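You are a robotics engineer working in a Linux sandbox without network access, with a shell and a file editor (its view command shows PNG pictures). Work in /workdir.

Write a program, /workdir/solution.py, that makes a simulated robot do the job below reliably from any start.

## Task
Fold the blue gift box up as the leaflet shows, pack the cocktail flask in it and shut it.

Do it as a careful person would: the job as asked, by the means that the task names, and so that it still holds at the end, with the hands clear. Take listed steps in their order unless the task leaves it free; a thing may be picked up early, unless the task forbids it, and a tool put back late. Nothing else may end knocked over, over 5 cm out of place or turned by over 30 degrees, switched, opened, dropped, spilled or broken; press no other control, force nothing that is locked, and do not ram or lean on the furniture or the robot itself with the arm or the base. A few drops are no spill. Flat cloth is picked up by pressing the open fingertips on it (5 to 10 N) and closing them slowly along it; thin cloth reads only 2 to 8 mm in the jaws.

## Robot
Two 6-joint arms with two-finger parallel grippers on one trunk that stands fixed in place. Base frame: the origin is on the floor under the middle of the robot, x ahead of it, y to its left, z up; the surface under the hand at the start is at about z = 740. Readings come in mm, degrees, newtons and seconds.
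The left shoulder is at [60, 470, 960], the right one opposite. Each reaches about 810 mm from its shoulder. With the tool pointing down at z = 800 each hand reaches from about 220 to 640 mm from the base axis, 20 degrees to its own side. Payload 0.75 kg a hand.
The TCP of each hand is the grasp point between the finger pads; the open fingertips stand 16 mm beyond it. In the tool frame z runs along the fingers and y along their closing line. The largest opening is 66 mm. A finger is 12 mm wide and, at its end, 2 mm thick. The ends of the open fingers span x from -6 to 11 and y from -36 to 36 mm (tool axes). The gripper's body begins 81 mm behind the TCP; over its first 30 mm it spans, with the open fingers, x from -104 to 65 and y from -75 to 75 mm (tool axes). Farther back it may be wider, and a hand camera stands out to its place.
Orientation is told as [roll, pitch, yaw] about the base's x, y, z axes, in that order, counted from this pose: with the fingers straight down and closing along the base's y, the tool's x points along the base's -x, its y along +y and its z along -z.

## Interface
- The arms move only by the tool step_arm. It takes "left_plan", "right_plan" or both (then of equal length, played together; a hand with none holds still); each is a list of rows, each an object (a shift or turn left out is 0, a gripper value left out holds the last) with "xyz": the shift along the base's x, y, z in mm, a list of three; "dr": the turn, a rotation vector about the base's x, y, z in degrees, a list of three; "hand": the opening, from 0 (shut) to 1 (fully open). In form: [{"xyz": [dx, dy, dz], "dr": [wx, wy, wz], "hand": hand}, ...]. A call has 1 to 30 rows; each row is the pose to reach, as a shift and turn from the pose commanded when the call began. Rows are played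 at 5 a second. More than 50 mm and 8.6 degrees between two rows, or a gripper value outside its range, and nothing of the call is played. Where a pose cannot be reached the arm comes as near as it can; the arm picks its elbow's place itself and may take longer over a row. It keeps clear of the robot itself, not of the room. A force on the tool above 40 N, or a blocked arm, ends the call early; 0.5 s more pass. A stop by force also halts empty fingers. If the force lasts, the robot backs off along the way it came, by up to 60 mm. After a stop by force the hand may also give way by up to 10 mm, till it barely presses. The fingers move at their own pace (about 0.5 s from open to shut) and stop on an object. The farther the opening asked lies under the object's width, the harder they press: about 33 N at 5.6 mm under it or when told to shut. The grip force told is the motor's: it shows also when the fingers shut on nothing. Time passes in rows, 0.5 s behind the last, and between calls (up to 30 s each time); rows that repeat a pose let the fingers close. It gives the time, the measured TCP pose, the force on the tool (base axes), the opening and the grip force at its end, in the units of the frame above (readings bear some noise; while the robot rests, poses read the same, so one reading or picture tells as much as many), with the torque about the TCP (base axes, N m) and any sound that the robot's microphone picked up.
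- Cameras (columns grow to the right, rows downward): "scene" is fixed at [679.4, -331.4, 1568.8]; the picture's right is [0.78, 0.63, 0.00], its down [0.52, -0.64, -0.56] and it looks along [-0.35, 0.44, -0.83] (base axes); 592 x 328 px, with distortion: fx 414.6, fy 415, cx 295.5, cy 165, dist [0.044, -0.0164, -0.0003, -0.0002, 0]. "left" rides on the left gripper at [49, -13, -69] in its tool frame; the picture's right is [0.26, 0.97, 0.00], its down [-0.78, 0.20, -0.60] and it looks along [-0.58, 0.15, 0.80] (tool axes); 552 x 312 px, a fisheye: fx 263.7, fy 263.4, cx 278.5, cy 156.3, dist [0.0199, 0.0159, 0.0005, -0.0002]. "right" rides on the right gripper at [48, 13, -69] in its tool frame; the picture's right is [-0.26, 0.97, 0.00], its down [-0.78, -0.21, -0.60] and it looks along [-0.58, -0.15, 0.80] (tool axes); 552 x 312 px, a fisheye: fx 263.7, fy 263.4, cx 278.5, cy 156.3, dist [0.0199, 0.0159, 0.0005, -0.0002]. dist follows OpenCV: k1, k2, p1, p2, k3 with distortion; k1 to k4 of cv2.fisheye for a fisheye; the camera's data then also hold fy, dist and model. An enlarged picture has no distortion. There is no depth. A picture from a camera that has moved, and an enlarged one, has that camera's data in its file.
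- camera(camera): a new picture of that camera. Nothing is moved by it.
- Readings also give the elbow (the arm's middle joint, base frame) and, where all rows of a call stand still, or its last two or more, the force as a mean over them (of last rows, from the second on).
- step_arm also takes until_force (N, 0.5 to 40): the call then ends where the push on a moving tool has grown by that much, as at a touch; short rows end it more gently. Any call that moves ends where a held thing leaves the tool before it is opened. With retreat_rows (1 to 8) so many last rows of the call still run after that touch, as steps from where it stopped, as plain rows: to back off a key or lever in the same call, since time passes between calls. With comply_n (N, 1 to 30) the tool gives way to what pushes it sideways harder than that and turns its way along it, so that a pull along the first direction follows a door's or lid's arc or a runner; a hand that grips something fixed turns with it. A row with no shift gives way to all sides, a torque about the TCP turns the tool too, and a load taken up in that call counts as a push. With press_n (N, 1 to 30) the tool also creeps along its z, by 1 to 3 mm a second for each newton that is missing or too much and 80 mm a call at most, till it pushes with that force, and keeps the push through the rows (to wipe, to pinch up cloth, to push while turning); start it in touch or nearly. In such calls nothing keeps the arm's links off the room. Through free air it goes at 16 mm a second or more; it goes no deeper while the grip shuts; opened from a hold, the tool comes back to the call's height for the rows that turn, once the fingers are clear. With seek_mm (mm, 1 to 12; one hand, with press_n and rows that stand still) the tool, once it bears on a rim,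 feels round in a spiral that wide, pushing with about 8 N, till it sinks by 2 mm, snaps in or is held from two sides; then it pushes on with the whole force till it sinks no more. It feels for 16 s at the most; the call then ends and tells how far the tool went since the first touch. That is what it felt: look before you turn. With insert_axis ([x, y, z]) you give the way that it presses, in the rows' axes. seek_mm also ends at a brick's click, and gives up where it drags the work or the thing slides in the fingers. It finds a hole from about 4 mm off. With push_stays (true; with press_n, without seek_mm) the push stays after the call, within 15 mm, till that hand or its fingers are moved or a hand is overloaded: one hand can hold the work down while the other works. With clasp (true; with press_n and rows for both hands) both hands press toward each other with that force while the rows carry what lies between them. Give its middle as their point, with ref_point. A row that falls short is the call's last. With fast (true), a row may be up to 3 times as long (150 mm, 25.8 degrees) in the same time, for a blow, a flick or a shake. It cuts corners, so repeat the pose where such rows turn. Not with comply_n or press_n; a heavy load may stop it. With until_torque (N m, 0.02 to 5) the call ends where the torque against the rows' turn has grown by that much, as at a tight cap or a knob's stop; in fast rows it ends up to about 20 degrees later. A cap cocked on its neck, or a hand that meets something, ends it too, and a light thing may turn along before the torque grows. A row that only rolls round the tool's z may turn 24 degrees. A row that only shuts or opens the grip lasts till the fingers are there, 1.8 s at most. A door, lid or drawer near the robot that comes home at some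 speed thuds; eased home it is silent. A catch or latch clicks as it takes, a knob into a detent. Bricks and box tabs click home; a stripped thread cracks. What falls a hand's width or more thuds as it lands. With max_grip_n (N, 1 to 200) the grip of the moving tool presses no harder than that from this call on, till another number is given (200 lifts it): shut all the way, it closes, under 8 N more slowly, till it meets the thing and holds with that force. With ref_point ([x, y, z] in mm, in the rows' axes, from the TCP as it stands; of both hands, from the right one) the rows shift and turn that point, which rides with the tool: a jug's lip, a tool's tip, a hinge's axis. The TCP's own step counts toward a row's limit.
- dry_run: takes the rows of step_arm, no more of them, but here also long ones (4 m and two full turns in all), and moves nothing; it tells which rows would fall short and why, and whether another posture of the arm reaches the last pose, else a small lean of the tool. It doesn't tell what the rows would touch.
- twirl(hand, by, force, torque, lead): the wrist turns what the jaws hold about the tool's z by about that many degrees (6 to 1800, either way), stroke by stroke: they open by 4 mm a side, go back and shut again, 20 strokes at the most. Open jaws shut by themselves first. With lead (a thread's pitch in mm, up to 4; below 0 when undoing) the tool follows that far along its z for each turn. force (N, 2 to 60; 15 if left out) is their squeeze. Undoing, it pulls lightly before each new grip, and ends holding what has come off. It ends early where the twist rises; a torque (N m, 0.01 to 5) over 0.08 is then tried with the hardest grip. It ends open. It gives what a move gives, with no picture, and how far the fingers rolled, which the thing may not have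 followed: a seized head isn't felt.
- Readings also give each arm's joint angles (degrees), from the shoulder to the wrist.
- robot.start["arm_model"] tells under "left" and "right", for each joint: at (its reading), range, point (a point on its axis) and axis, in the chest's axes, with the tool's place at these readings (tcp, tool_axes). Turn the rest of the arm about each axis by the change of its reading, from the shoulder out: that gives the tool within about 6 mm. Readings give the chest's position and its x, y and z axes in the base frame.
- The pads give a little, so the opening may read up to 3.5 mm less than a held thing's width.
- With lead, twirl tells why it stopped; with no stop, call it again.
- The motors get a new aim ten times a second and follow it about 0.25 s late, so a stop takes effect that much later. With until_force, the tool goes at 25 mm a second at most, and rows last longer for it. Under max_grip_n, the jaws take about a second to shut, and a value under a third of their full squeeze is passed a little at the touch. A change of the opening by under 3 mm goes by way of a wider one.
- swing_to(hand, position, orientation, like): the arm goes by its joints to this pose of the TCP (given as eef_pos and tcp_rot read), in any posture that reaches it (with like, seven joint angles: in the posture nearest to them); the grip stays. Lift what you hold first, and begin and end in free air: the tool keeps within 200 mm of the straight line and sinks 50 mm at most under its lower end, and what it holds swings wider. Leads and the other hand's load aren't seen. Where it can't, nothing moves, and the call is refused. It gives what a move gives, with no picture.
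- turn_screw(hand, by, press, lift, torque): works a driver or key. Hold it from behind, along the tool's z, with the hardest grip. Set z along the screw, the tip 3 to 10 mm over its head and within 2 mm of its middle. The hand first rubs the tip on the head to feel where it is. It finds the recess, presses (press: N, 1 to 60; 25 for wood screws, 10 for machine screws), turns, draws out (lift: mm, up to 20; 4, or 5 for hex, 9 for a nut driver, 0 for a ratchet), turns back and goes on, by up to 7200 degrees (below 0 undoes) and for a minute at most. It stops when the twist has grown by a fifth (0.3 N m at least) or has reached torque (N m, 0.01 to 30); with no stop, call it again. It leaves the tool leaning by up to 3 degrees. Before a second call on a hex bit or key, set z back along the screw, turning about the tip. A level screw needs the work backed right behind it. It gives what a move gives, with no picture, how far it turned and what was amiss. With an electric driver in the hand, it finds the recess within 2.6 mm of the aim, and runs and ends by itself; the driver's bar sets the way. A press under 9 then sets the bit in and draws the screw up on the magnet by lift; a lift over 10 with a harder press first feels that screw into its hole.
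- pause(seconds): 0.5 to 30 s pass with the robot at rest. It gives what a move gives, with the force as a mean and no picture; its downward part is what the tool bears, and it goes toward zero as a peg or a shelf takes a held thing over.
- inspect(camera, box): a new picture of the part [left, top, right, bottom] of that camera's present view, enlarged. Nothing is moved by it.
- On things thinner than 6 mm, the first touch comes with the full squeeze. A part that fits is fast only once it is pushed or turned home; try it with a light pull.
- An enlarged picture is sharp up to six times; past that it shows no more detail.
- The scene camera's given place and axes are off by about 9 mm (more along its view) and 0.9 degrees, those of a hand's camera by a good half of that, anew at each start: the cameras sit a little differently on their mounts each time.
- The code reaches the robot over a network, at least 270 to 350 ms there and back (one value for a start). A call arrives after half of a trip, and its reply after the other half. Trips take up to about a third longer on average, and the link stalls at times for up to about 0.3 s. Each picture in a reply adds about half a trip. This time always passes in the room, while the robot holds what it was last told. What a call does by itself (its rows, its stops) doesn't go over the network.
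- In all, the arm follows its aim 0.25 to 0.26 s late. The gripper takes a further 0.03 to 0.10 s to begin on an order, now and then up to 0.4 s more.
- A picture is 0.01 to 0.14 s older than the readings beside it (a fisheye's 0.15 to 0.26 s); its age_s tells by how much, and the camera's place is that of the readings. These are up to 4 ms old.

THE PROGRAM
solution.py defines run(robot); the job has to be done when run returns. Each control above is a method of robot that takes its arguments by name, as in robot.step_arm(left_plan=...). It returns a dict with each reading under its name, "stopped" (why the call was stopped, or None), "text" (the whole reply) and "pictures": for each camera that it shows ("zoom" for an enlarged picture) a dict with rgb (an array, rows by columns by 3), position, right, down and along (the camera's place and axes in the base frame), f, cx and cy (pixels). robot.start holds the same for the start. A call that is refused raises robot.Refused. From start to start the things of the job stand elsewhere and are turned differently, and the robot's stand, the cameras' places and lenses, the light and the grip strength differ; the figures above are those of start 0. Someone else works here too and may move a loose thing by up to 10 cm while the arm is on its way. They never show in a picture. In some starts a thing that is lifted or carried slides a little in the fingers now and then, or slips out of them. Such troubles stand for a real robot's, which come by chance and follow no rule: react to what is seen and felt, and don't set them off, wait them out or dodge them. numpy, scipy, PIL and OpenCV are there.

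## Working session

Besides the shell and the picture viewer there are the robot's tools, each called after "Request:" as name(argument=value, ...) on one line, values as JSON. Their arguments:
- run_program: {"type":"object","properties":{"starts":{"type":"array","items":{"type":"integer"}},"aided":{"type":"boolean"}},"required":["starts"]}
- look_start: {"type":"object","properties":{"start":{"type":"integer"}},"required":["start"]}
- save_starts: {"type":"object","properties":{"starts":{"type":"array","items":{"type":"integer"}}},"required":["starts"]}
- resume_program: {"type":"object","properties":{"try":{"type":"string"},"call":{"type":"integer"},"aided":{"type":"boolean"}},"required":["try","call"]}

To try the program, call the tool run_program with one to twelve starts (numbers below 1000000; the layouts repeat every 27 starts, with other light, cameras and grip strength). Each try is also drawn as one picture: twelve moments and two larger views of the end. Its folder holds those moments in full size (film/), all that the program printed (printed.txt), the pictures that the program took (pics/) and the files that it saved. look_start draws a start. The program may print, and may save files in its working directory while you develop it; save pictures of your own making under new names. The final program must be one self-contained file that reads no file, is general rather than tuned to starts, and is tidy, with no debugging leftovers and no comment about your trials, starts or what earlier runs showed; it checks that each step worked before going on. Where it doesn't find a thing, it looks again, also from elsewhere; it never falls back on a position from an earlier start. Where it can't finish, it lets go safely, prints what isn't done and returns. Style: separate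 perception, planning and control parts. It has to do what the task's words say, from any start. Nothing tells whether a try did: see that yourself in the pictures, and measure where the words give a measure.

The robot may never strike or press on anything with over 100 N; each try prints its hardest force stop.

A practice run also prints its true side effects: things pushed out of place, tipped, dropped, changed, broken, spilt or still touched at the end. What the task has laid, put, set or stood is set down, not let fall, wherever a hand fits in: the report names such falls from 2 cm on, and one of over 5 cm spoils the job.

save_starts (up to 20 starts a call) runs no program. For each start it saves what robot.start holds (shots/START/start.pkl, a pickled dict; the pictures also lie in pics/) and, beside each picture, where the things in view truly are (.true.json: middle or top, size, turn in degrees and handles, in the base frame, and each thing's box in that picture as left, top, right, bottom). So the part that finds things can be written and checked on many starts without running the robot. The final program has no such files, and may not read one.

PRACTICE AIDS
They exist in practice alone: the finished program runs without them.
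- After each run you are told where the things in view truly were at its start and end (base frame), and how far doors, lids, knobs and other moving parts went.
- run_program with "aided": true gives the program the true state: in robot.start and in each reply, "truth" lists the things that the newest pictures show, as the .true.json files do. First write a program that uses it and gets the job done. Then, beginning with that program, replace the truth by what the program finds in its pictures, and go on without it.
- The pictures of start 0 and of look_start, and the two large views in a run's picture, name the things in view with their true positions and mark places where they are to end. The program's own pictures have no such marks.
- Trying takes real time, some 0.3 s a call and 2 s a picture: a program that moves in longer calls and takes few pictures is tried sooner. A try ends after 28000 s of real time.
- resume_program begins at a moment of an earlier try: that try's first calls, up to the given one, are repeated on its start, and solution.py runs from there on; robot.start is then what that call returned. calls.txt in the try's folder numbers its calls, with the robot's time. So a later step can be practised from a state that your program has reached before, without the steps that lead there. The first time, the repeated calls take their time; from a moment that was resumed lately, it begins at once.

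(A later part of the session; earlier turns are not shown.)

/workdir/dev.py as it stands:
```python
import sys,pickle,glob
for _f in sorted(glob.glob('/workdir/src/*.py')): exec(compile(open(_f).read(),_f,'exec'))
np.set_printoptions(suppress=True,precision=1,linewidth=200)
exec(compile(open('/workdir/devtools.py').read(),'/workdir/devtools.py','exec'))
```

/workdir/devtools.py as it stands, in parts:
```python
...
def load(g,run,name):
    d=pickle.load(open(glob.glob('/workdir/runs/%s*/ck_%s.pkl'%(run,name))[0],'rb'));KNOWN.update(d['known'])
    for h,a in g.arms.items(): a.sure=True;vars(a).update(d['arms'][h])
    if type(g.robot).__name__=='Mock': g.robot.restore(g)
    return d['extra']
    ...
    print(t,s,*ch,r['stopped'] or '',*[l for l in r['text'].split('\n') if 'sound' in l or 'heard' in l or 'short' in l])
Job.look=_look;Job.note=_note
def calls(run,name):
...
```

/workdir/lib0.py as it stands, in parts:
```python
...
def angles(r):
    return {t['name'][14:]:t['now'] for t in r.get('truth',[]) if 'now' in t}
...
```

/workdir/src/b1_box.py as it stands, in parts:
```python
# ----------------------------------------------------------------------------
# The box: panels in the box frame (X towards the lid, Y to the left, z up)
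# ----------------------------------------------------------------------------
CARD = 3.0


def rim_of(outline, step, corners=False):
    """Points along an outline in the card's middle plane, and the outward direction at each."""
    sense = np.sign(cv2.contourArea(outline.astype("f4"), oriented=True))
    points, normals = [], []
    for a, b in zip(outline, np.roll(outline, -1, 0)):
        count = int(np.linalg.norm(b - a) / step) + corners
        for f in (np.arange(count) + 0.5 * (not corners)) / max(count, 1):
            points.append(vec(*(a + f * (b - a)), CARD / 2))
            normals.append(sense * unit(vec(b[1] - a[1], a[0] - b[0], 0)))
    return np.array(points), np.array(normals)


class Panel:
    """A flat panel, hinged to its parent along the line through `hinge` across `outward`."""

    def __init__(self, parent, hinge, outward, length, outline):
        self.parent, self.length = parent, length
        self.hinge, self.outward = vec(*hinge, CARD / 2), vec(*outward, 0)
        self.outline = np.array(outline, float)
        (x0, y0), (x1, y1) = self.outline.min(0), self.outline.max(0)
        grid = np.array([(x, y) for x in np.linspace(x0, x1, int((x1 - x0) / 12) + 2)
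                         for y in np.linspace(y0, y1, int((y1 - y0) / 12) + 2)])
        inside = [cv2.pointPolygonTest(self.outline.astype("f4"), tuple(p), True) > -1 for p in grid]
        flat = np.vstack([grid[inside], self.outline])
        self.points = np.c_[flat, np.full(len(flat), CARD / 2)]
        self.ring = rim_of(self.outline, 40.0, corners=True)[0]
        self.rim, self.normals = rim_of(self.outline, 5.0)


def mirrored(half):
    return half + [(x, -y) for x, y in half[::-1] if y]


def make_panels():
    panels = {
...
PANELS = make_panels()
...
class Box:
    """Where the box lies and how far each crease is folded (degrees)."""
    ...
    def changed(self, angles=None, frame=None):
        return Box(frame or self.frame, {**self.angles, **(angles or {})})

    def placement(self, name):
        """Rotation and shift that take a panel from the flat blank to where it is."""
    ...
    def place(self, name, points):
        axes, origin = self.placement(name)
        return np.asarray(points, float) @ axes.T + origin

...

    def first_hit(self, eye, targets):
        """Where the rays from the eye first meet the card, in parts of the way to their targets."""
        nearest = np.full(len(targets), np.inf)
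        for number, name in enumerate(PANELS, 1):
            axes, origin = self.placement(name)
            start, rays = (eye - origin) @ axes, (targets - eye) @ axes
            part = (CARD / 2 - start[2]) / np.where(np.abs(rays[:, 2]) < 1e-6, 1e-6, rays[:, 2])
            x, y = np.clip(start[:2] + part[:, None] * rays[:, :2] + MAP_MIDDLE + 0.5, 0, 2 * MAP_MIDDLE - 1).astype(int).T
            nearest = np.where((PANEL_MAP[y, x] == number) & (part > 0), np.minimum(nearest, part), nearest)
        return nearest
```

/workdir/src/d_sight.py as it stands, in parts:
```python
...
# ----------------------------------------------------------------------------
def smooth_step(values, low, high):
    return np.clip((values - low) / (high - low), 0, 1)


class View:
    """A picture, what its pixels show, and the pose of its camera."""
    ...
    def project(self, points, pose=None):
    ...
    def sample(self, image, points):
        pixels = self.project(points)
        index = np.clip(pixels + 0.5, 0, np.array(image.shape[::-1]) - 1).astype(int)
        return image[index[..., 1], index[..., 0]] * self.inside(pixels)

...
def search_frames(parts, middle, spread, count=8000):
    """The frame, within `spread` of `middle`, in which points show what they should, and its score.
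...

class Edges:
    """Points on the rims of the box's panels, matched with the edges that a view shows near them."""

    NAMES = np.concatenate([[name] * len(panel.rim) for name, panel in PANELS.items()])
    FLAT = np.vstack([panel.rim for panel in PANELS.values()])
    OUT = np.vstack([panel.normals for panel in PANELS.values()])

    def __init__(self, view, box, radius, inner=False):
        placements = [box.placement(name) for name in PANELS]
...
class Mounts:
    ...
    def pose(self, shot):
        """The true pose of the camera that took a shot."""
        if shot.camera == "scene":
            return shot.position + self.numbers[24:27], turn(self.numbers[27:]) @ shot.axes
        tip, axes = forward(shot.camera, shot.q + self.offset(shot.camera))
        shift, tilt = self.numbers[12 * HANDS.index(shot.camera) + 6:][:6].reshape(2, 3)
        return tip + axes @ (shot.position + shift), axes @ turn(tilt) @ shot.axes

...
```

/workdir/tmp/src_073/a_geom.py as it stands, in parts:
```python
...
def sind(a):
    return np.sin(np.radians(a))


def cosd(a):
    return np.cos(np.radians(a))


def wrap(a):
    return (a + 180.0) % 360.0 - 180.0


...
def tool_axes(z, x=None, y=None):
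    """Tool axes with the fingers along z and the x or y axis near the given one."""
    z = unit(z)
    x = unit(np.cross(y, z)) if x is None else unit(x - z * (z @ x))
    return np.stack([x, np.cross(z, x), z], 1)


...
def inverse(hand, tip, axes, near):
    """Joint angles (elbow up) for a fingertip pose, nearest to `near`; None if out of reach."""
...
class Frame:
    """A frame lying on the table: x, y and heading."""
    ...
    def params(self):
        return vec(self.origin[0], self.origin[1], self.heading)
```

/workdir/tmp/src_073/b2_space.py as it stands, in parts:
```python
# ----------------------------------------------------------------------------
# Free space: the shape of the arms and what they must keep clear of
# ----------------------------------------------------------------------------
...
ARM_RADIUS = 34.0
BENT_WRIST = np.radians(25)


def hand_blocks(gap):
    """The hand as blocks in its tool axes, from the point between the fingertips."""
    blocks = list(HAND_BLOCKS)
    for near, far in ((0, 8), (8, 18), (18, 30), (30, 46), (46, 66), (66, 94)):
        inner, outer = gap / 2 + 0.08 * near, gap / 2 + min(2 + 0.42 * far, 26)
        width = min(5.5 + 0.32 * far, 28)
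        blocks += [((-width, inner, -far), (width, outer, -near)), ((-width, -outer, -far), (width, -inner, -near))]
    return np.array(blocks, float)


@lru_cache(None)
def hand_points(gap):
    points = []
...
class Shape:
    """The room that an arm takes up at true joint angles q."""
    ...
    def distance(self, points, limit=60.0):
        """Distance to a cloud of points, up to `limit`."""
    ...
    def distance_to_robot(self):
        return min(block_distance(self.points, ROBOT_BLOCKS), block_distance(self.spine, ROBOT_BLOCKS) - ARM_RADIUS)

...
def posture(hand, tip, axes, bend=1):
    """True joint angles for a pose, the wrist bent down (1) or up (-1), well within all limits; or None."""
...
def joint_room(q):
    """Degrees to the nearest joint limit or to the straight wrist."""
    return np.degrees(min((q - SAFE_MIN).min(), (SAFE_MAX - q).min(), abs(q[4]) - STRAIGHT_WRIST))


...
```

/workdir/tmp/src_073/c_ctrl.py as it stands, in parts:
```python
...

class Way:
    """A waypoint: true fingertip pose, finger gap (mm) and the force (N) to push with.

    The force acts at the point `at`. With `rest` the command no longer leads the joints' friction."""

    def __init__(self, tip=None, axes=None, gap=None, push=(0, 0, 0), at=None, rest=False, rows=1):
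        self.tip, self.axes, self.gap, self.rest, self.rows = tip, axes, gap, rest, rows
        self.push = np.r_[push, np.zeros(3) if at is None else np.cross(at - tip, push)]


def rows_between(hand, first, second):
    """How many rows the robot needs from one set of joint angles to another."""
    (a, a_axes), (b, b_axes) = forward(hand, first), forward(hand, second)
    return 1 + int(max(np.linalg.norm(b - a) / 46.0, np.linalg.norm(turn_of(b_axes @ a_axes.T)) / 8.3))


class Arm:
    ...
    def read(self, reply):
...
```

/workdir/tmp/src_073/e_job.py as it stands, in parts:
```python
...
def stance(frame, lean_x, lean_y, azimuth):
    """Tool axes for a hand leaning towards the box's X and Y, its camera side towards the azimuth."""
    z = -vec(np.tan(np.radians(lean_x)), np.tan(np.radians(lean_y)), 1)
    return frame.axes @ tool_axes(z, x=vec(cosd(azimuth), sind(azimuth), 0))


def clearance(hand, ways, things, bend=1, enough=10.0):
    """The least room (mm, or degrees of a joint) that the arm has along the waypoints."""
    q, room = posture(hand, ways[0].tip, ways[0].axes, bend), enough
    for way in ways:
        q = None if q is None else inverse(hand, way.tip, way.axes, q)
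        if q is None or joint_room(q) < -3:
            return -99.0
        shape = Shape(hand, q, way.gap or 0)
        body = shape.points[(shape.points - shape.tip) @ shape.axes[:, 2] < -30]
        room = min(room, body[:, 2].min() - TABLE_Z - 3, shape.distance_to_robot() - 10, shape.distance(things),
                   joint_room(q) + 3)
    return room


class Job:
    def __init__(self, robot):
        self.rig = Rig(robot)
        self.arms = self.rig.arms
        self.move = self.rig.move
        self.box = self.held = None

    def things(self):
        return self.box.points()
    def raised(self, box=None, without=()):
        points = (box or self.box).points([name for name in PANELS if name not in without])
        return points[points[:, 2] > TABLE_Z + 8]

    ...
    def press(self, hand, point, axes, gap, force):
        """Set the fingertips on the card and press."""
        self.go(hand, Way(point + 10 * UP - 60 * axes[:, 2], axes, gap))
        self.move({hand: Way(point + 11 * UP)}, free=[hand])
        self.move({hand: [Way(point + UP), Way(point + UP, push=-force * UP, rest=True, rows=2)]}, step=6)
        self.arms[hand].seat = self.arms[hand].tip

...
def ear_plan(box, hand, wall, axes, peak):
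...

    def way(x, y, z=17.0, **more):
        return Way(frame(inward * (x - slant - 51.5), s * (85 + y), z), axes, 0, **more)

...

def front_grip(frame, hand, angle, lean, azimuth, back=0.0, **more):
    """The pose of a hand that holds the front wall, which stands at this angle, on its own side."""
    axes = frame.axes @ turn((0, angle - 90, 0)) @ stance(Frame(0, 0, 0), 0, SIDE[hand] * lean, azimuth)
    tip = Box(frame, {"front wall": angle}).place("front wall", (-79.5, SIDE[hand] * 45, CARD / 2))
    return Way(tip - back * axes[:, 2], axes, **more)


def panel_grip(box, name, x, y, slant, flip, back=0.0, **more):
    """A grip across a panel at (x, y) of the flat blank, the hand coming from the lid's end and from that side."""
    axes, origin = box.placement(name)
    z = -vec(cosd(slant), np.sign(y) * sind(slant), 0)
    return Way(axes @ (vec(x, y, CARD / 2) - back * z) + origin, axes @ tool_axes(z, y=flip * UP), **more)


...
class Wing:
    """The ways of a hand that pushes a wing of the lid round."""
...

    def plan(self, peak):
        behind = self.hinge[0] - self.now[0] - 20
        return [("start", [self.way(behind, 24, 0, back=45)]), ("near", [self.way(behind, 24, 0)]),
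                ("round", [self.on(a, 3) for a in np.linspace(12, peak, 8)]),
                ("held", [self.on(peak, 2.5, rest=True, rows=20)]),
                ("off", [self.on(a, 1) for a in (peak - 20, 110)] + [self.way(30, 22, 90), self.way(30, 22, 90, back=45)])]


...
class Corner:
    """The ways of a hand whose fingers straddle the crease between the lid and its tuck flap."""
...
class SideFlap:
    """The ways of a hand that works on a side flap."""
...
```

View /workdir/tmp/a.png

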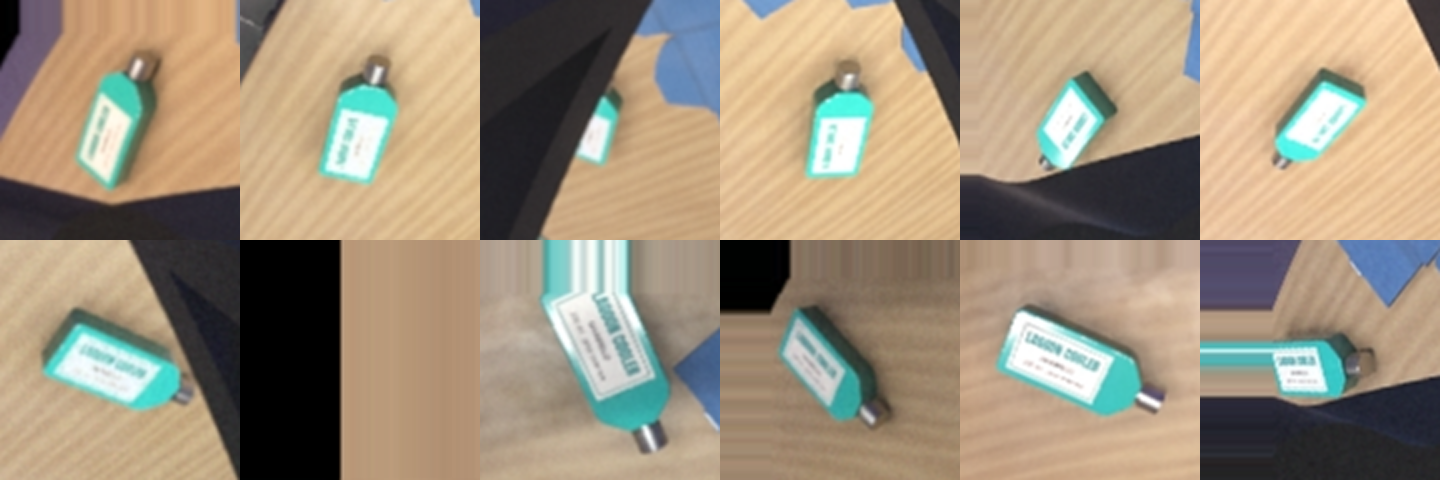

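```bash
cd /workdir && python3 - <<'E'
p='src/d_sight.py';s=open(p).read()
new='''def grid(xs, ys, z):
    return np.array([(x, y, z) for x in xs for y in ys], float)


def search_flask(views, middle, spread, height=0.0):
    """The flask's frame (x towards its cap), by its turquoise top and white label, and how well it shows (0 to 1)."""
    top = FLASK_SIZE[2] + height
    rim = np.vstack([grid(np.arange(-58, 25, 10), (-22.5, 22.5), top), grid((22, 30, 38), (-10, 0, 10), top)])
    label = grid(np.arange(-50, 12, 12), (-12, 0, 12), top)
    beside = np.vstack([grid(np.arange(-58, 25, 10), (-29.5, 29.5), top), grid((-66.5, 48), (-16, 0, 16), top)])
    parts = []
    for view in views:
        parts += [(view, view.turquoise - 0.3 * view.table, rim),
                  (view, 0.4 * (view.pale + 0.4 * view.turquoise - view.table), label),
                  (view, -0.5 * (view.turquoise + 0.6 * view.pale), beside)]
    frame = search_frames(parts, vec(*middle), vec(*spread), 3000 + int(60 * spread[0]))[0]
    return frame, max(view.sample(view.turquoise, frame(rim)).mean() for view in views)


def search_leaflet(views):
    """The frame of the leaflet's stand (y away from its face), and how well it shows (0 to 1)."""
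    def on_face(xs, heights):
        return np.array([(x, np.interp(z, (0, LEAFLET_TOP[1]), (-LEAFLET_FOOT, LEAFLET_TOP[0])), z) for x in xs for z in heights])

    half = LEAFLET_WIDTH / 2
    face = on_face(np.linspace(-half + 8, half - 8, 9), (6, 40, 110, 180, 255))
    margin = np.vstack([on_face(np.linspace(-half + 5, half - 5, 14), (4,)), on_face((5 - half, half - 5), (20, 50, 90))])
    around = np.vstack([grid(np.linspace(-half, half, 12), (-LEAFLET_FOOT - 8, -LEAFLET_FOOT - 30), 0),
                        on_face((-half - 12, half + 12), (0, 15, 30))])
    parts = []
    for view in views:
        parts += [(view, view.pale + 0.5 * view.card - view.table, face), (view, view.pale - view.table, margin),
                  (view, view.table - view.pale, around)]
    frame = max((search_frames(parts, vec(*middle), vec(170, 170, 45), 4000) for middle in LEAFLET_AREA),
                key=lambda found: found[1])[0]
    return frame, max(min(view.sample(view.pale + view.card, frame(margin)).mean(), view.sample(view.table, frame(around)).mean())
                      for view in views)


class Edges:'''
s=s.replace('class Edges:',new,1)
s=s.replace('''def smooth_step(''','''LEAFLET_AREA = ((680, -150, -120), (680, 120, -90), (640, 380, -60), (420, 560, -30))


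def smooth_step(''',1)
open(p,'w').write(s)
p='src/b1_box.py';s=open(p).read()
s=s.replace('''CARD = 3.0
''','''CARD = 3.0
FLASK_SIZE = (125.0, 52.0, 23.0)
LEAFLET_WIDTH, LEAFLET_FOOT, LEAFLET_TOP = 420.0, 96.0, (38.0, 265.0)
''',1)
open(p,'w').write(s)
E
cat > tmp/v4.py <<'E'
exec(open('dev.py').read())
import json,time
out={}
for s in range(27):
    d=pickle.load(open(f'shots/{s}/start.pkl','rb'));T={}
    for c in ('scene','left','right'): T.update({t['name']:t for t in json.load(open(f'shots/{s}/pics/000_{c}.true.json'))['things']})
    V=[View(d['pictures'][c]) for c in ('scene','left','right')];t=time.time()
    f,q=search_flask(V[:1],(480,-60,0),(260,300,180));t1=time.time()-t;l,ql=search_leaflet(V[:1]);t2=time.time()-t-t1
    tf=T.get('cocktail flask');tl=T.get('leaflet');out[s]=l.params() if not tl else vec(*tl['centre'][:2],tl['yaw'])
    e=f.params()-(*tf['centre'][:2],tf['yaw']);e[2]=wrap(e[2])
    print(s,e,'%.2f'%q,'|',l.params(),tl and l.params()-out[s],'%.2f'%ql,'%.1f %.1f'%(t1,t2))
pickle.dump(out,open('tmp/leaf.pkl','wb'))
E
python3 tmp/v4.py
```

```text
0 [-0.8 -2.   0.6] 0.16 | [485.4 505.2 -38.2] [ 1.4 -0.8 -0.2] 0.91 0.3 0.4
1 [-9.7 -1.9  1.2] 0.73 | [613.1 357.9 -45.4] None 0.97 0.2 0.4
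2 [-3.4 16.4  0.1] 0.77 | [660.1 322.  -52.5] [ 1.1 21.   0.5] 0.99 0.2 0.4
3 [-17.2   3.    4.9] 0.47 | [ 874.5 -283.4 -134.8] None 0.87 0.2 0.3
4 [414.3  63.8 -54.2] 0.00 | [ 649.6   98.8 -107.4] [ 1.6 15.8  1.6] 0.93 0.2 0.3
5 [1.5 4.8 2.6] 0.69 | [790.8  71.4 -81.5] None 0.97 0.2 0.3
6 [-11.5 -28.2  -1.6] 0.75 | [589.1 455.1 -36.4] [-11.9 -39.9   0.6] 0.97 0.2 0.3
7 [ 18.5 -16.6  10.6] 0.67 | [557.4 408.7 -47.6] [17.4 -4.3 -1.6] 0.87 0.2 0.4
8 [ 8.  -1.6 -1.2] 0.72 | [779.7 220.6 -94.4] None 1.00 0.2 0.4
9 [  6.1 -13.1  -0.4] 0.81 | [455.  778.7  -1.1] None 0.87 0.2 0.4
10 [-14.7 -15.6   0.2] 0.71 | [608.1 378.6 -42.9] [-11.9  -6.4   0.1] 0.87 0.2 0.4
11 [3.1 3.8 1.1] 0.88 | [611.1 339.9 -40. ] None 1.00 0.2 0.4
12 [-29.1 -16.1   2.3] 0.60 | [583.8 386.8 -43.6] None 0.95 0.2 0.4
13 [-5.7  9.2  3. ] 0.74 | [604.  326.3 -58.9] [-9.   8.3  1.1] 0.97 0.2 0.4
14 [ -9.3 -21.8  -2.5] 0.67 | [ 847.4 -346.1 -133.5] None 0.83 0.2 0.4
15 [10.4  7.8 -0.7] 0.99 | [788.7  73.4 -81.7] None 1.00 0.2 0.4
16 [13.1 -1.2 15.9] 0.29 | [791.2 169.  -87.3] None 0.96 0.2 0.3
17 [ 10.3 -15.4   1.9] 0.73 | [652.  357.4 -41.6] [ 11.  -13.6  -0.6] 0.89 0.1 0.3
18 [ 31.2  29.2 -17.4] 0.31 | [775.  213.  -90.3] None 0.89 0.2 0.4
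19 [13.4  4.   6.5] 0.72 | [597.9 407.8 -59.8] [15.9 12.8  0.2] 0.85 0.2 0.4
20 [-5.3  0.2  1.6] 0.97 | [436.4 547.9 -51.7] None 0.97 0.2 0.4
21 [-17.2   3.3  -4. ] 0.33 | [630.1 249.7 -76.5] None 0.72 0.2 0.4
22 [217.8 283.7 147.2] 0.00 | [851.3 -59.3 -47.2] None 0.83 0.2 0.4
23 [  4.9 -11.3   0.7] 0.62 | [755.2 353.7 -86.1] None 0.97 0.2 0.4
24 [-10.    8.8   1.2] 0.17 | [ 855.5 -221.7 -134.5] [ 353.5 -764.7  -86.5] 0.87 0.2 0.4
25 [ 19.2 -10.7  -1.8] 0.84 | [572.7 410.  -36.3] [ 28.7 -10.   -0.3] 0.98 0.2 0.4
26 [16.8 -8.3 -3.6] 0.71 | [783.1 189.6 -88.2] None 0.70 0.2 0.4
```

```bash
cd /workdir && cat > tmp/v5.py <<'E'
exec(open('dev.py').read())
ims=[]
for s,P in ((0,(485.4,505.2,-38.2)),(21,(630.1,249.7,-76.5)),(10,(608.1,378.6,-42.9))):
    d=pickle.load(open(f'shots/{s}/start.pkl','rb'));v=View(d['pictures']['scene']);F=Frame(*P)
    X,Z=np.meshgrid(np.arange(-240,240),np.arange(290,-20,-1));Y=-96+Z*134/265
    uv=v.project(F(np.dstack([X,Y,Z]).astype(float))).astype('f4')
    im=cv2.remap(d['pictures']['scene']['rgb'][...,::-1].copy(),uv[...,0],uv[...,1],cv2.INTER_LINEAR)
    cv2.rectangle(im,(30,25),(450,290),(0,0,255));ev=cv2.remap((np.dstack([v.card,v.pale,v.table])*255).astype('u1'),uv[...,0],uv[...,1],cv2.INTER_LINEAR)
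    ims.append(np.vstack([im,ev]))
cv2.imwrite('tmp/a.png',np.hstack(ims))
E
python3 tmp/v5.py
```

```text
(no output)
```

View /workdir/tmp/a.png

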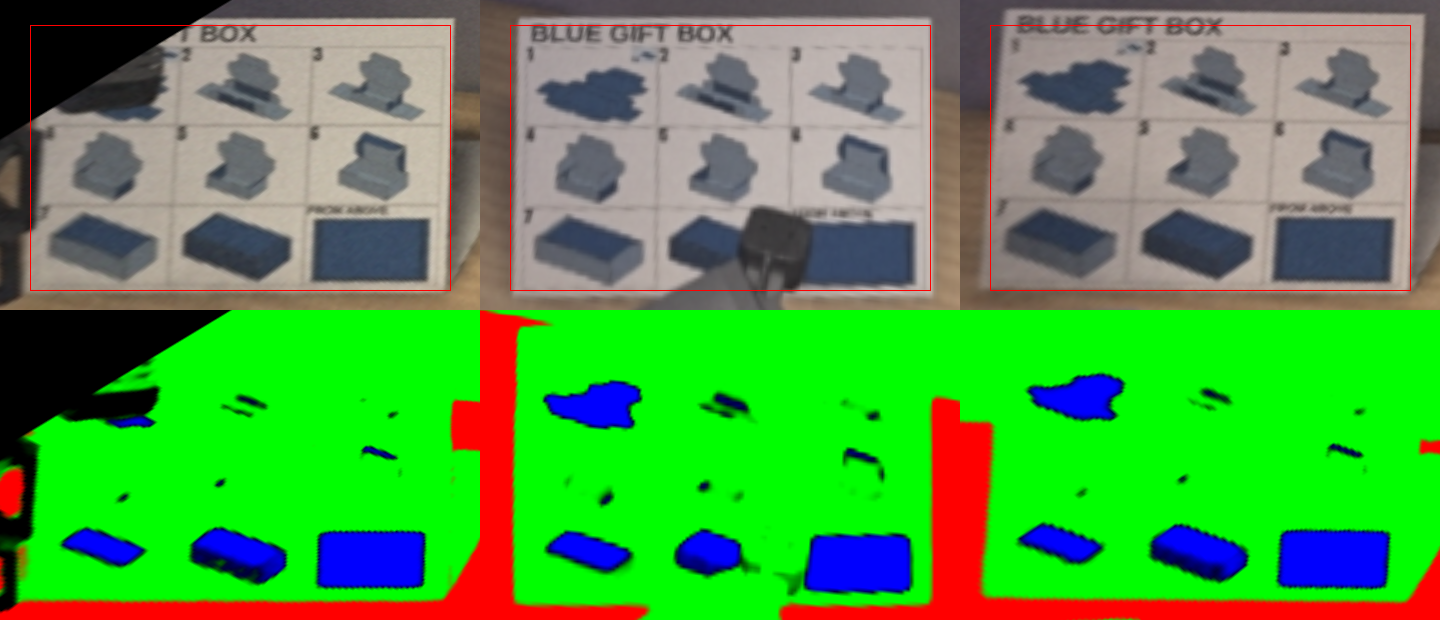

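```bash
cd /workdir && python3 - <<'E'
p='src/d_sight.py';s=open(p).read()
a=s.index('    face = on_face(');b=s.index('class Edges:')
s=s[:a]+'''    drawings = np.vstack([on_face((88, 130, 175), (20, 58)), on_face((-155, -125, -20, 15), (50,)), on_face((-150, -110), (196,))])
    paper = np.vstack([on_face(np.linspace(5 - half, half - 5, 12), (4, 84)), on_face((8 - half, -68, 66, half - 8), (40, 130, 240))])
    around = np.vstack([grid(np.linspace(-half, half, 12), (-LEAFLET_FOOT - 8, -LEAFLET_FOOT - 30), 0),
                        on_face((-half - 12, half + 12), (0, 15, 30))])
    parts = []
    for view in views:
        parts += [(view, view.evidence, drawings), (view, view.pale - view.table - view.card, paper),
                  (view, view.table - view.pale, around)]
    frame = max((search_frames(parts, vec(*middle), vec(170, 170, 45), 4000) for middle in LEAFLET_AREA),
                key=lambda found: found[1])[0]
    return frame, max(min(view.sample(view.card, frame(drawings)).mean(), view.sample(view.pale, frame(paper)).mean())
                      for view in views)


'''+s[b:]
open(p,'w').write(s)
E
sed -i 's/search_flask(V\[:1\]/search_flask(V/; s/search_leaflet(V\[:1\])/search_leaflet(V)/' tmp/v4.py; python3 tmp/v4.py
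```

```text
0 [-26.6  14.   -0.8] 0.82 | [488.1 509.9 -38.2] [ 4.1  3.9 -0.2] 0.83 0.6 0.7
1 [-11.7  -5.5  -0.1] 0.72 | [611.8 361.3 -44.5] None 0.96 0.5 0.7
2 [-20.   19.2  -1.9] 0.72 | [658.8 322.9 -53.6] [-0.2 21.9 -0.6] 1.00 0.5 0.7
3 [-14.4  11.1  -2.2] 0.83 | [639.2 325.8 -43.9] None 0.96 0.5 0.8
4 [ 8.4 -2.3 -3.5] 0.64 | [ 648.    81.5 -105.9] [-0.  -1.5  3.1] 0.86 0.6 0.9
5 [401.2 445.8 107.1] 0.00 | [788.1  70.7 -81.3] None 0.99 0.5 0.8
6 [-130.4 -274.6 -167.5] 0.00 | [602.5 492.1 -25.9] [ 1.5 -2.9 11.1] 0.53 0.5 0.7
7 [129.9 324.  168. ] 0.00 | [563.7 412.4 -47.4] [23.7 -0.6 -1.4] 0.99 0.5 0.7
8 [-0.6  0.5 -2. ] 0.84 | [777.7 229.6 -95.3] None 0.82 0.6 0.7
9 [13.4 -3.8 -1.8] 0.52 | [766.7 222.5 -99. ] None 0.75 0.5 0.7
10 [-17.7  -7.7   5.9] 0.51 | [612.1 376.2 -42.5] [-7.9 -8.8  0.5] 0.98 0.5 0.7
11 [1.8 3.7 2.4] 0.88 | [611.3 345.2 -40.6] None 1.00 0.5 0.7
12 [-9.1  1.   4.4] 0.56 | [586.4 390.9 -41.5] None 0.75 0.6 0.9
13 [-19.    7.8   2.6] 0.77 | [603.7 322.  -59.2] [-9.3  4.   0.8] 0.96 0.6 0.9
14 [ -7.2 -21.9  -1.8] 0.64 | [522.9 438.6 -42. ] None 0.79 0.6 0.7
15 [-3.3 10.  -0.1] 0.88 | [787.8  72.7 -82.2] None 0.98 0.6 0.8
16 [-3.4 -1.9  3.8] 0.97 | [790.4 167.3 -86.4] None 0.98 0.6 0.9
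17 [ 11.5 -12.1 -33.1] 0.57 | [652.6 361.4 -39.8] [11.6 -9.6  1.2] 0.98 0.7 1.0
18 [284.6 354.3 -16.7] 0.00 | [769.5 215.4 -88.3] None 0.89 0.7 1.0
19 [-4.9  1.2  2.3] 0.65 | [598.1 404.1 -60.1] [16.1  9.1 -0.1] 0.98 0.7 1.0
20 [-5.1 -5.6  0.3] 0.81 | [433.2 554.6 -51.5] None 0.95 0.7 1.0
21 [-13.8   3.2   1.5] 0.99 | [639.5 251.7 -73.3] None 0.67 0.7 1.0
22 [ 308.6  248.9 -135. ] 0.00 | [763.1 222.4 -98.4] None 0.97 0.7 1.0
23 [ -4.4 -21.5   2.7] 0.89 | [755.3 337.9 -84.7] None 0.87 0.7 1.0
24 [-6.9 -4.  -1.6] 0.99 | [511.4 566.  -48.3] [ 9.4 23.  -0.3] 0.68 0.7 1.0
25 [ 18.8 -10.7  -1.8] 0.84 | [568.5 411.7 -36. ] [24.5 -8.3  0. ] 0.93 0.7 1.0
26 [13.5 -7.5 -4. ] 0.65 | [779.2 210.6 -86.4] None 0.92 0.7 1.0
```

```bash
cd /workdir
cat > tmp/f1.py <<'E'
exec(open('dev.py').read())
import json,time
LEAF=pickle.load(open('tmp/leaf.pkl','rb'))
def leafpts(F):
    P=[(x,y,z) for x in np.linspace(-222,222,22) for y,z in list(zip(np.linspace(-110,30,15),np.linspace(0,277,15)))+list(zip(np.linspace(108,48,8),np.linspace(0,277,8)))]
    return F(np.array(P))
for s in range(27):
    T={t['name']:t for t in json.load(open(f'shots/{s}/pics/000_scene.true.json'))['things']};f=T['cocktail flask'];F=Frame(*f['centre'][:2],f['yaw']);lp=leafpts(Frame(*LEAF[s]))
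    out=[]
    for h in HANDS:
        ok=[(a,b) for a,b in product((0,-20,20,-30,30,-40,40,-50,50),(0,-8,8)) if max(clearance(h,[Way(F(-10,0,z),stance(F,a,b,fl),66) for z in (7,70)],lp) for fl in (0,180))>=6]
        out.append(ok[:5])
    print(s,F.params(),*out)
E
time python3 tmp/f1.py; df -h /workdir | tail -1; du -sh runs
```

```text
0 [499. -77. 152.] [] [(0, 8), (20, 0), (20, 8), (30, 0), (30, 8)]
1 [625. -81. 167.] [] []
2 [ 600. -119.  -43.] [] []
3 [ 610. -123.   51.] [] [(-20, 0), (-20, 8), (-30, 0), (-30, -8), (-30, 8)]
4 [ 333. -138.    9.] [] [(0, 0), (0, -8), (0, 8), (-20, 0), (-20, -8)]
5 [ 349. -243.   48.] [] [(0, 0), (0, -8), (0, 8), (-20, -8), (20, 0)]
6 [556. -93.  94.] [] [(-20, 8), (-30, 0), (-30, 8), (-40, 0), (-40, 8)]
7 [581. -93.  52.] [] [(-20, 0), (-20, -8), (-20, 8), (-30, 0), (-30, -8)]
8 [546. -92. -19.] [] [(-20, 0), (-20, -8), (-30, 0), (-30, -8), (-40, 0)]
9 [ 482. -138. -127.] [] [(0, 0), (0, -8), (0, 8), (20, 0), (20, -8)]
10 [553.  86. 171.] [(20, 0), (20, -8), (30, 0), (30, -8), (30, 8)] []
11 [592.  53. 150.] [(40, 0), (40, -8), (40, 8)] []
12 [551. -80. 117.] [] []
13 [593. -15. -23.] [] []
14 [ 571. -138.  176.] [] [(20, 0), (20, 8), (30, 0), (30, -8), (30, 8)]
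15 [ 468.  -98. -145.] [] [(0, 0), (0, -8), (0, 8), (20, 0), (20, -8)]
16 [ 499. -113.  -14.] [] [(0, 0), (0, -8), (-20, 0), (-20, -8), (-20, 8)]
17 [636. -67.  14.] [] [(-40, -8), (-50, 0)]
18 [450. -79. -98.] [(-40, -8)] [(0, 0), (0, -8), (0, 8), (20, 0), (20, -8)]
19 [ 527.  -45. -171.] [] [(20, 0), (20, 8), (30, 0), (30, -8), (30, 8)]
20 [482. -26. 131.] [(30, 0), (30, -8), (30, 8), (40, -8), (40, 8)] [(0, 8)]
21 [491. -91. -29.] [(-40, 8)] [(0, 0), (0, -8), (-20, 0), (-20, -8), (20, -8)]
22 [ 416. -171.  -66.] [] [(0, 0), (0, -8), (0, 8), (-20, 0), (-20, -8)]
23 [343. -81. -53.] [(-20, 0), (-20, -8), (-20, 8), (-30, 0), (-30, -8)] [(0, 0), (0, -8), (0, 8), (-20, 0), (-20, -8)]
24 [505. -29. -20.] [(-30, 0), (-30, 8), (-40, 0), (-40, -8), (-40, 8)] [(-20, -8), (-30, -8), (-40, -8)]
25 [ 637.   93. -133.] [] []
26 [ 500. -146.  -11.] [] [(0, 0), (0, -8), (0, 8), (-20, 0), (-20, -8)]
/dev/vda        252G  1.9G   80G   3% /
386M	runs
real	0m1.396s
user	0m1.359s
sys	0m0.079s
```

```bash
cd /workdir && cp -r src tmp/src_074 && cd src && git mv 2>/dev/null; mv b1_box.py b_things.py; mv d_sight.py c_sight.py; mv b2_space.py d1_space.py; mv c_ctrl.py e_ctrl.py; mv e_job.py ../tmp/e_job_old.py; cd .. && python3 - <<'E'
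p='src/e_ctrl.py';s=open(p).read()
a=s.index('class Way:');b=s.index('def rows_between')
way=s[a:b];s=s[:a]+s[b:];open(p,'w').write(s)
p='src/d1_space.py';s=open(p).read()
s=s.replace("# Free space: the shape of the arms and what they must keep clear of","# Planning: the shape of the arms, and ways through free space")
s=s.replace('def hand_blocks(gap):',way+'@lru_cache(None)\ndef hand_blocks(gap):',1)
s=s.rstrip()+'''


def clearance(hand, ways, things, bend=1, enough=10.0):
    """The least room (mm, or degrees of a joint) that the arm has along the waypoints."""
    q, room = posture(hand, ways[0].tip, ways[0].axes, bend), enough
    joints, gap = [], 0
    for way in ways:
        q = None if q is None else inverse(hand, way.tip, way.axes, q)
        if q is None or joint_room(q) < -3:
            return NO_ROOM
        gap = gap if way.gap is None else way.gap
        joints.append((q, gap))
    for q, gap in joints:
        shape = Shape(hand, q, gap)
        body = shape.points[(shape.points - shape.tip) @ shape.axes[:, 2] < -30]
        room = min(room, body[:, 2].min() - TABLE_Z - 3, shape.distance_to_robot() - 10, shape.distance(things, room),
                   joint_room(q) + 3)
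    return room


'''
s=s.replace('BENT_WRIST = np.radians(25)','BENT_WRIST = np.radians(25)\nNO_ROOM = -99.0')
open(p,'w').write(s)
p='src/b_things.py';s=open(p).read()
s=s.replace("# The box: panels in the box frame (X towards the lid, Y to the left, z up)","# The things. The box's panels are given in its frame: X towards the lid, Y to the left, z up")
s=s.replace('''    def first_hit(''','''    def raised(self, without=()):
        """Points of the card that stand off the table, but for panels with one of these words in their names."""
        points = self.points([name for name in PANELS if not any(word in name for word in without)])
        return points[points[:, 2] > TABLE_Z + 8]

    def footprint(self):
        """Points of the outline that lie low."""
        points = np.vstack([self.place(name, panel.rim[::3]) for name, panel in PANELS.items()])
        return points[points[:, 2] < TABLE_Z + 40]

    def first_hit(''',1)
s=s.rstrip()+'''


def grid(xs, ys, z):
    return np.array([(x, y, z) for x in xs for y in ys], float)


def flask_points(frame):
    length, width, height = FLASK_SIZE
    return frame(grid(np.linspace(-length, length, 9) / 2, np.linspace(-width, width, 5) / 2, height))


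def leaflet_points(frame, margin=12.0):
    """Points round the leaflet's stand, a little way off it."""
    xs, (ridge, height) = np.linspace(-1, 1, 23) * (LEAFLET_WIDTH / 2 + margin), LEAFLET_TOP
    return frame(np.vstack([grid(xs, [(1 - f) * s * LEAFLET_FOOT + f * ridge + s * margin], f * (height + margin))
                            for s, count in ((-1, 16), (1, 8)) for f in np.linspace(0, 1, count)]))


'''
open(p,'w').write(s)
p='src/c_sight.py';s=open(p).read()
s=s.replace('''def grid(xs, ys, z):
    return np.array([(x, y, z) for x in xs for y in ys], float)


''','')
open(p,'w').write(s)
old=open('tmp/e_job_old.py').read()
open('src/d2_plans.py','w').write('''# ----------------------------------------------------------------------------
# Planning: the moves of the job. A plan is a list of steps: (name, waypoints or a finger gap)
# ----------------------------------------------------------------------------
def stance(frame, lean_x, lean_y, azimuth):
    """Tool axes for a hand leaning towards the frame's X and Y, its camera side towards the azimuth."""
    z = -vec(np.tan(np.radians(lean_x)), np.tan(np.radians(lean_y)), 1)
    return frame.axes @ tool_axes(z, x=vec(cosd(azimuth), sind(azimuth), 0))


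def plan_room(hand, plan, things, enough=10.0, bend=1):
    return clearance(hand, [way for _, ways in plan if isinstance(ways, list) for way in ways], things, bend, enough)


def press_plan(box, hand, x, y, pose, gap, force):
    """Set the fingertips on the card and press."""
    point, axes = box.frame(x, y, CARD), stance(box.frame, *pose)
    return [("start", [Way(point + 10 * UP - 60 * axes[:, 2], axes, gap)]), ("near", [Way(point + 11 * UP, axes)]),
            ("touch", [Way(point + UP, axes, rows=2), Way(point + UP, axes, push=-force * UP, rest=True, rows=2)])]


class Pinch:
    """The ways of a hand that lifts a flat ear: one finger presses before its crease, the other takes its edge up."""

    SPARE = 4.0

    def __init__(self, box, hand, wall):
        panel, self.roll = PANELS["%s %s ear" % (hand, wall)], -SIDE[hand]
        self.hinge, self.out = box.frame(*panel.hinge[:2], 0), box.frame.dir(panel.outward)
        self.inner, self.tilt = panel.length + self.SPARE - MAX_GAP, 42.0 if wall == "back" else 45.0

    def way(self, lean, along, z, span=MAX_GAP, force=0.0, **more):
        axes = tool_axes(-self.out * sind(lean) - UP * cosd(lean), y=self.out * self.roll)
        inner = self.hinge + along * self.out + z * UP
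        return Way(inner + axes[:, 1] * self.roll * span / 2, axes, push=-force * UP, at=inner, **more)

    def along(self, arm):
        """Where the inner finger is, outward from the crease."""
        tip, axes = arm.pose
        return (tip - axes[:, 1] * self.roll * arm.gap / 2 - self.hinge) @ self.out

    def steps(self):
        way, inner = self.way, self.inner
        return [("start", [way(3, inner, 66, gap=MAX_GAP)]), ("near", [way(3, inner, 22)]), ("near", [way(3, inner, 7)]),
                ("tilt", [way(-self.tilt, inner, 3, 45, gap=45)])]


def pinch_plan(box, hand, wall):
    return Pinch(box, hand, wall).steps()


EAR_GRIP = 18.0
WALL_TURNS = (0, 20, 40, 60, 80, 90, 100, 110, 120, 130, 140, 170)
EAR_TURNS = {"back": (55, 39, 29, 17, 4, -10, -28, -45, -58, -66, -72, -74),
             "front": (50, 40, 30, 22, 10, 0, -12, -25, -26, -28, -32, -36)}


def ear_grip(box, hand, wall, angle, back=0.0, below=0.0, **more):
    """The pose of a hand on its ear of a wall that is folded by this angle."""
    ear, sx, sy = "%s %s ear" % (hand, wall), 1 if wall == "back" else -1, SIDE[hand]
    axes, origin = box.changed({wall + " wall": angle, ear: np.interp(angle, WALL_TURNS, EAR_TURNS[wall])}).placement(ear)
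    z = -vec(sx * sind(30), sy * cosd(30), 0)
    tip = vec(sx * 84.5, sy * (85 + EAR_GRIP), CARD / 2 - below) - back * z
    return Way(axes @ tip + origin, axes @ tool_axes(z, y=-sx * sy * UP), **more)


def wall_plan(box, hand, wall):
    """Raise a wall by its ear and take it far beyond the right angle, since the crease springs back."""
    def way(angle, **more):
        return ear_grip(box, hand, wall, angle, **more)

    def sweep(first, last, force):
        return [way(a, push=-force * UP) for a in np.linspace(first, last, abs(last - first) // 6 + 2)[1:]]

    return [("start", [way(0, back=45, below=5, gap=50 if wall == "back" else 45)]),
            ("near", [way(0, back=32, below=5)]), ("near", [way(0, back=24, below=4)]), ("in", [way(0, back=9, below=3)]),
            ("gripped", [way(0, back=4, gap=16, rows=2), way(0, gap=0, rows=4)]),
            ("raised", sweep(0, 72, 0)), ("over", sweep(72, 120, 3) + sweep(120, 142, 4)), ("back", sweep(138, 110, 3)),
            ("off", [way(110, gap=30, rows=2), way(110, back=60)])]


def wall_room_plan(box, hand, wall):
    return [(name, ways[::-3][::-1]) for name, ways in wall_plan(box, hand, wall) if name not in ("near", "back")]


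def ear_plan(box, hand, wall, pose, peak=134.0):
    """Push an ear in with the fingertips, low and far from its crease, well past the right angle."""
    s, inward, frame = SIDE[hand], 1 if wall == "front" else -1, box.frame
    slant, axes = 16 * cosd(box.angles[wall + " wall"]), stance(frame, pose[0], s * pose[1], s * pose[2])

'''+old[old.index('    def way(x, y, z=17.0'):old.index('def front_grip(')]+old[old.index('def front_grip('):old.index('def panel_grip(')]+'''def front_grip_plan(box, hand, lean, azimuth):
    def way(**more):
        return front_grip(box.frame, hand, box.angles["front wall"], lean, azimuth, **more)

    return [("start", [way(back=55, gap=34)]), ("near", [way()]), ("gripped", 0)]


def front_hold_plan(box, hand, lean, azimuth):
    """All that a hand does while it holds the front wall."""
    return [("held", [front_grip(box.frame, hand, angle, lean + more, azimuth, gap=0) for angle, more in ((76, 0), (76, 10), (93, 0))])]


'''+old[old.index('def panel_grip('):])
E
cat > src/d3_tasks.py <<'E'
# ----------------------------------------------------------------------------
# Planning: which way a hand does its work, and where the box lies for it
# ----------------------------------------------------------------------------
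class Task:
    """Work for one hand. maker(box, hand, *option) plans it; it may touch panels with these words in their names."""

    def __init__(self, hand, maker, options, touches=(), enough=8.0, bend=1, state=None):
        self.hand, self.maker, self.options, self.touches = hand, maker, list(options), touches
        self.enough, self.bend, self.state = enough, bend, state

    def plan(self, box, option):
        return self.maker(box, self.hand, *option)

    def room(self, box, around, option):
        """How far this option falls short of enough room (0 if not at all)."""
        things = np.vstack([box.changed(self.state).raised(self.touches), around])
        return plan_room(self.hand, self.plan(box, option), things, self.enough, self.bend) - self.enough

    def best(self, box, around):
        return first_best(self.options, lambda option: self.room(box, around, option))


def first_best(options, room):
    """The first option whose room is not below 0, or else the roomiest; and its room."""
    best = None, -np.inf
    for option in options:
        best = max(best, (option, room(option)), key=lambda pair: pair[1])
        if best[1] >= 0:
            break
    return best


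def flap_of(side):
    return [side + " " + part for part in ("outer wall", "wall top", "inner wall", "front ear", "back ear")]


def pinch_task(wall):
    return Task("left", pinch_plan, [(wall,)], ["left %s ear" % wall])


def wall_task(wall):
    return Task("left", wall_room_plan, [(wall,)], ["left %s ear" % wall], bend=1 if wall == "back" else -1)


def hold_task(wall):
    poses = product((-15, -25), (-25, -35, -45), (90, 150, 180))
    return Task("right", press_plan, [(-15 if wall == "back" else 0, -35, pose, 0, 25) for pose in poses],
                state={wall + " wall": 85})


FRONT_GRIPS = list(product((20, 26, 14, 34), (90, -90)))


def front_grip_task(hand):
    return Task(hand, front_grip_plan, FRONT_GRIPS, ["front wall"], 6)


def front_hold_task(hand):
    return Task(hand, front_hold_plan, FRONT_GRIPS, ["wall", "ear"], 10)


def ear_task(hand, wall):
    poses = {"front": ((10, 39, -153), (10, 40, -11), (5, 45, -11)), "back": ((-20, 48, 180), (-15, 48, 180), (-9, 47, -166))}
    return Task(hand, ear_plan, [(wall, pose) for pose in poses[wall]], ["%s %s ear" % (hand, wall)], 10)


def side_task(hand, work):
    return Task(hand, lambda *arguments: work(SideFlap(*arguments)),
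                ((-15, -20, 180), (-10, -24, 180), (-8, -12, 0), (-5, -18, 0)), flap_of(hand), state={"back wall": 92})


def draw_task(hand):
    return Task(hand, draw_plan, product((40, 50, 30), (1, -1)), ["lid", "tuck"])


def side_grip_task(hand):
    return Task(hand, side_grip_plan, product((-25, -31, -19), (180, 0)), flap_of(hand))


def wing_task(hand):
    return Task(hand, lambda *arguments: Wing(*arguments).plan(), product((46, 40, 52), (180, 0)), [hand + " lid wing"], 2)


def tuck_task(hand):
    return Task(hand, tuck_plan, product((18, 24, 12, 30), (-1,)), ["tuck", "lid"])


def lid_task(hand):
    return Task(hand, lambda *arguments: Corner(*arguments).plan(), product((15, 20, 10, 25)), ["lid", "tuck", "front"])


def flap_angles(side, *angles):
    return dict(zip(flap_of(side), angles))


BACK_UP = {"back wall": 78}
WALLS_UP = {**BACK_UP, "front wall": 78}
LEFT_UP = {**WALLS_UP, **flap_angles("left", 48, 34, 15, 80, 80)}
BOTH_UP = {**LEFT_UP, **flap_angles("right", 48, 34, 15, 80, 80)}
RIGHT_DONE = {**BOTH_UP, "back wall": 87, "front wall": 87, **flap_angles("right", 90, 85, 95, 90, 90)}
TRAY = {**RIGHT_DONE, **flap_angles("left", 90, 85, 95, 90, 90)}
WINGS_IN = {**TRAY, "left lid wing": 88, "right lid wing": 88}


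class Stage:
    """A part of the job that is done with the box in one place: the place liked best, and the tasks with their states."""

    def __init__(self, place, *work):
        self.place, self.work = vec(*place), work


STAGES = {
    "back wall": Stage((314, 98, 4), ({}, wall_task("back")), ({}, pinch_task("back")), ({}, hold_task("back"))),
    "front wall": Stage((425, 98, -15), (BACK_UP, wall_task("front")), (BACK_UP, pinch_task("front")),
                        (BACK_UP, hold_task("front")), (WALLS_UP, front_grip_task("right"))),
    "left flap": Stage((410, 95, -3), (WALLS_UP, front_hold_task("right")), (WALLS_UP, side_task("left", SideFlap.raising)),
                       (WALLS_UP, ear_task("left", "front")), (WALLS_UP, ear_task("left", "back")),
                       (LEFT_UP, front_grip_task("left"))),
    "right flap": Stage((405, 70, 0), (LEFT_UP, front_hold_task("left")), (LEFT_UP, ear_task("right", "back")),
                        (LEFT_UP, ear_task("right", "front")), (LEFT_UP, side_task("right", SideFlap.raising)),
                        (BOTH_UP, side_task("right", SideFlap.rolling)), (BOTH_UP, draw_task("left"))),
    "left roll": Stage((400, 85, 0), (RIGHT_DONE, side_grip_task("right")), (RIGHT_DONE, side_task("left", SideFlap.rolling))),
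    "lid": Stage((410, 55, 5), (TRAY, side_grip_task("left")), (TRAY, side_grip_task("right")), (TRAY, wing_task("right")),
                 (TRAY, wing_task("left")), (WINGS_IN, tuck_task("left")), ({**WINGS_IN, "tuck flap": 55}, lid_task("left"))),
}


E
sed -i 's/    def plan(self, peak):/    def plan(self, peak=170.0):/' src/d2_plans.py
python3 - <<'E'
s=open('/workdir/devtools.py').read()
s=s.replace("Job.look=_look;Job.note=_note","if 'Job' in globals(): Job.look=_look;Job.note=_note")
open('/workdir/devtools.py','w').write(s)
E
cat > tmp/s1.py <<'E'
exec(open('dev.py').read())
import time
LEAF=pickle.load(open('tmp/leaf.pkl','rb'))
for name,st in STAGES.items():
    t=time.time();F=Frame(*st.place)
    print(name,[round(k.best(Box(F,a),np.zeros((0,3)))[1]) for a,k in st.work],'%.2f'%(time.time()-t))
    for s in (0,2,4,7,13,19,25,20):
        lp=leaflet_points(Frame(*LEAF[s]));print('   ',s,[round(k.best(Box(F,a),lp)[1]) for a,k in st.work],round(cdist(Box(F,st.work[0][0]).points(),lp).min()))
E
python3 tmp/s1.py
```

```text
back wall [-3, -1, -3] 0.05
    0 [-3, -1, -3] 109
    2 [-6, -1, -3] 52
    4 [-3, -1, -3] 2
    7 [-13, -1, -3] 47
    13 [-21, -1, -3] 16
    19 [-16, -1, -3] 27
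    25 [-3, -1, -3] 81
    20 [-3, -1, -3] 85
front wall [-11, 0, -2, 0] 0.06
    0 [-11, 0, -2, 0] 54
    2 [-11, 0, -2, 0] 20
    4 [-11, 0, -2, 0] 46
    7 [-11, 0, -2, 0] 7
    13 [-11, 0, -2, 0] 10
    19 [-11, 0, -2, 0] 10
    25 [-11, 0, -2, 0] 26
    20 [-11, 0, -2, 0] 28
left flap [0, 0, 0, 0, 0] 0.07
    0 [0, -5, 0, -4, 0] 76
    2 [0, -8, 0, -22, 0] 55
    4 [0, 0, 0, 0, 0] 30
    7 [0, -15, 0, -26, 0] 34
    13 [0, -8, 0, -27, 0] 36
    19 [0, -6, 0, -22, 0] 47
    25 [0, -15, 0, -22, 0] 47
    20 [0, -8, 0, -23, 0] 35
right flap [-3, 0, 0, 0, -9, 0] 0.12
    0 [-3, 0, 0, 0, -9, 0] 160
    2 [-3, 0, 0, 0, -9, 0] 124
    4 [-3, -10, 0, 0, -9, 0] 21
    7 [-3, 0, 0, 0, -9, 0] 111
    13 [-3, 0, 0, 0, -9, 0] 98
    19 [-3, 0, 0, 0, -9, 0] 108
    25 [-3, 0, 0, 0, -9, 0] 133
    20 [-3, 0, 0, 0, -9, 0] 131
left roll [0, -9] 0.04
    0 [0, -9] 152
    2 [0, -9] 120
    4 [0, -9] 48
    7 [0, -9] 105
    13 [0, -9] 95
    19 [0, -9] 105
    25 [0, -9] 124
    20 [0, -9] 118
lid [0, 0, 0, 0, -5, 0] 0.09
    0 [0, 0, 0, 0, -5, 0] 192
    2 [0, 0, 0, 0, -5, 0] 147
    4 [0, 0, -11, 0, -5, 0] 24
    7 [0, 0, 0, 0, -5, 0] 138
    13 [0, 0, 0, 0, -5, 0] 114
    19 [0, 0, 0, 0, -5, 0] 126
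    25 [0, 0, 0, 0, -5, 0] 165
    20 [0, 0, 0, 0, -5, 0] 165
```

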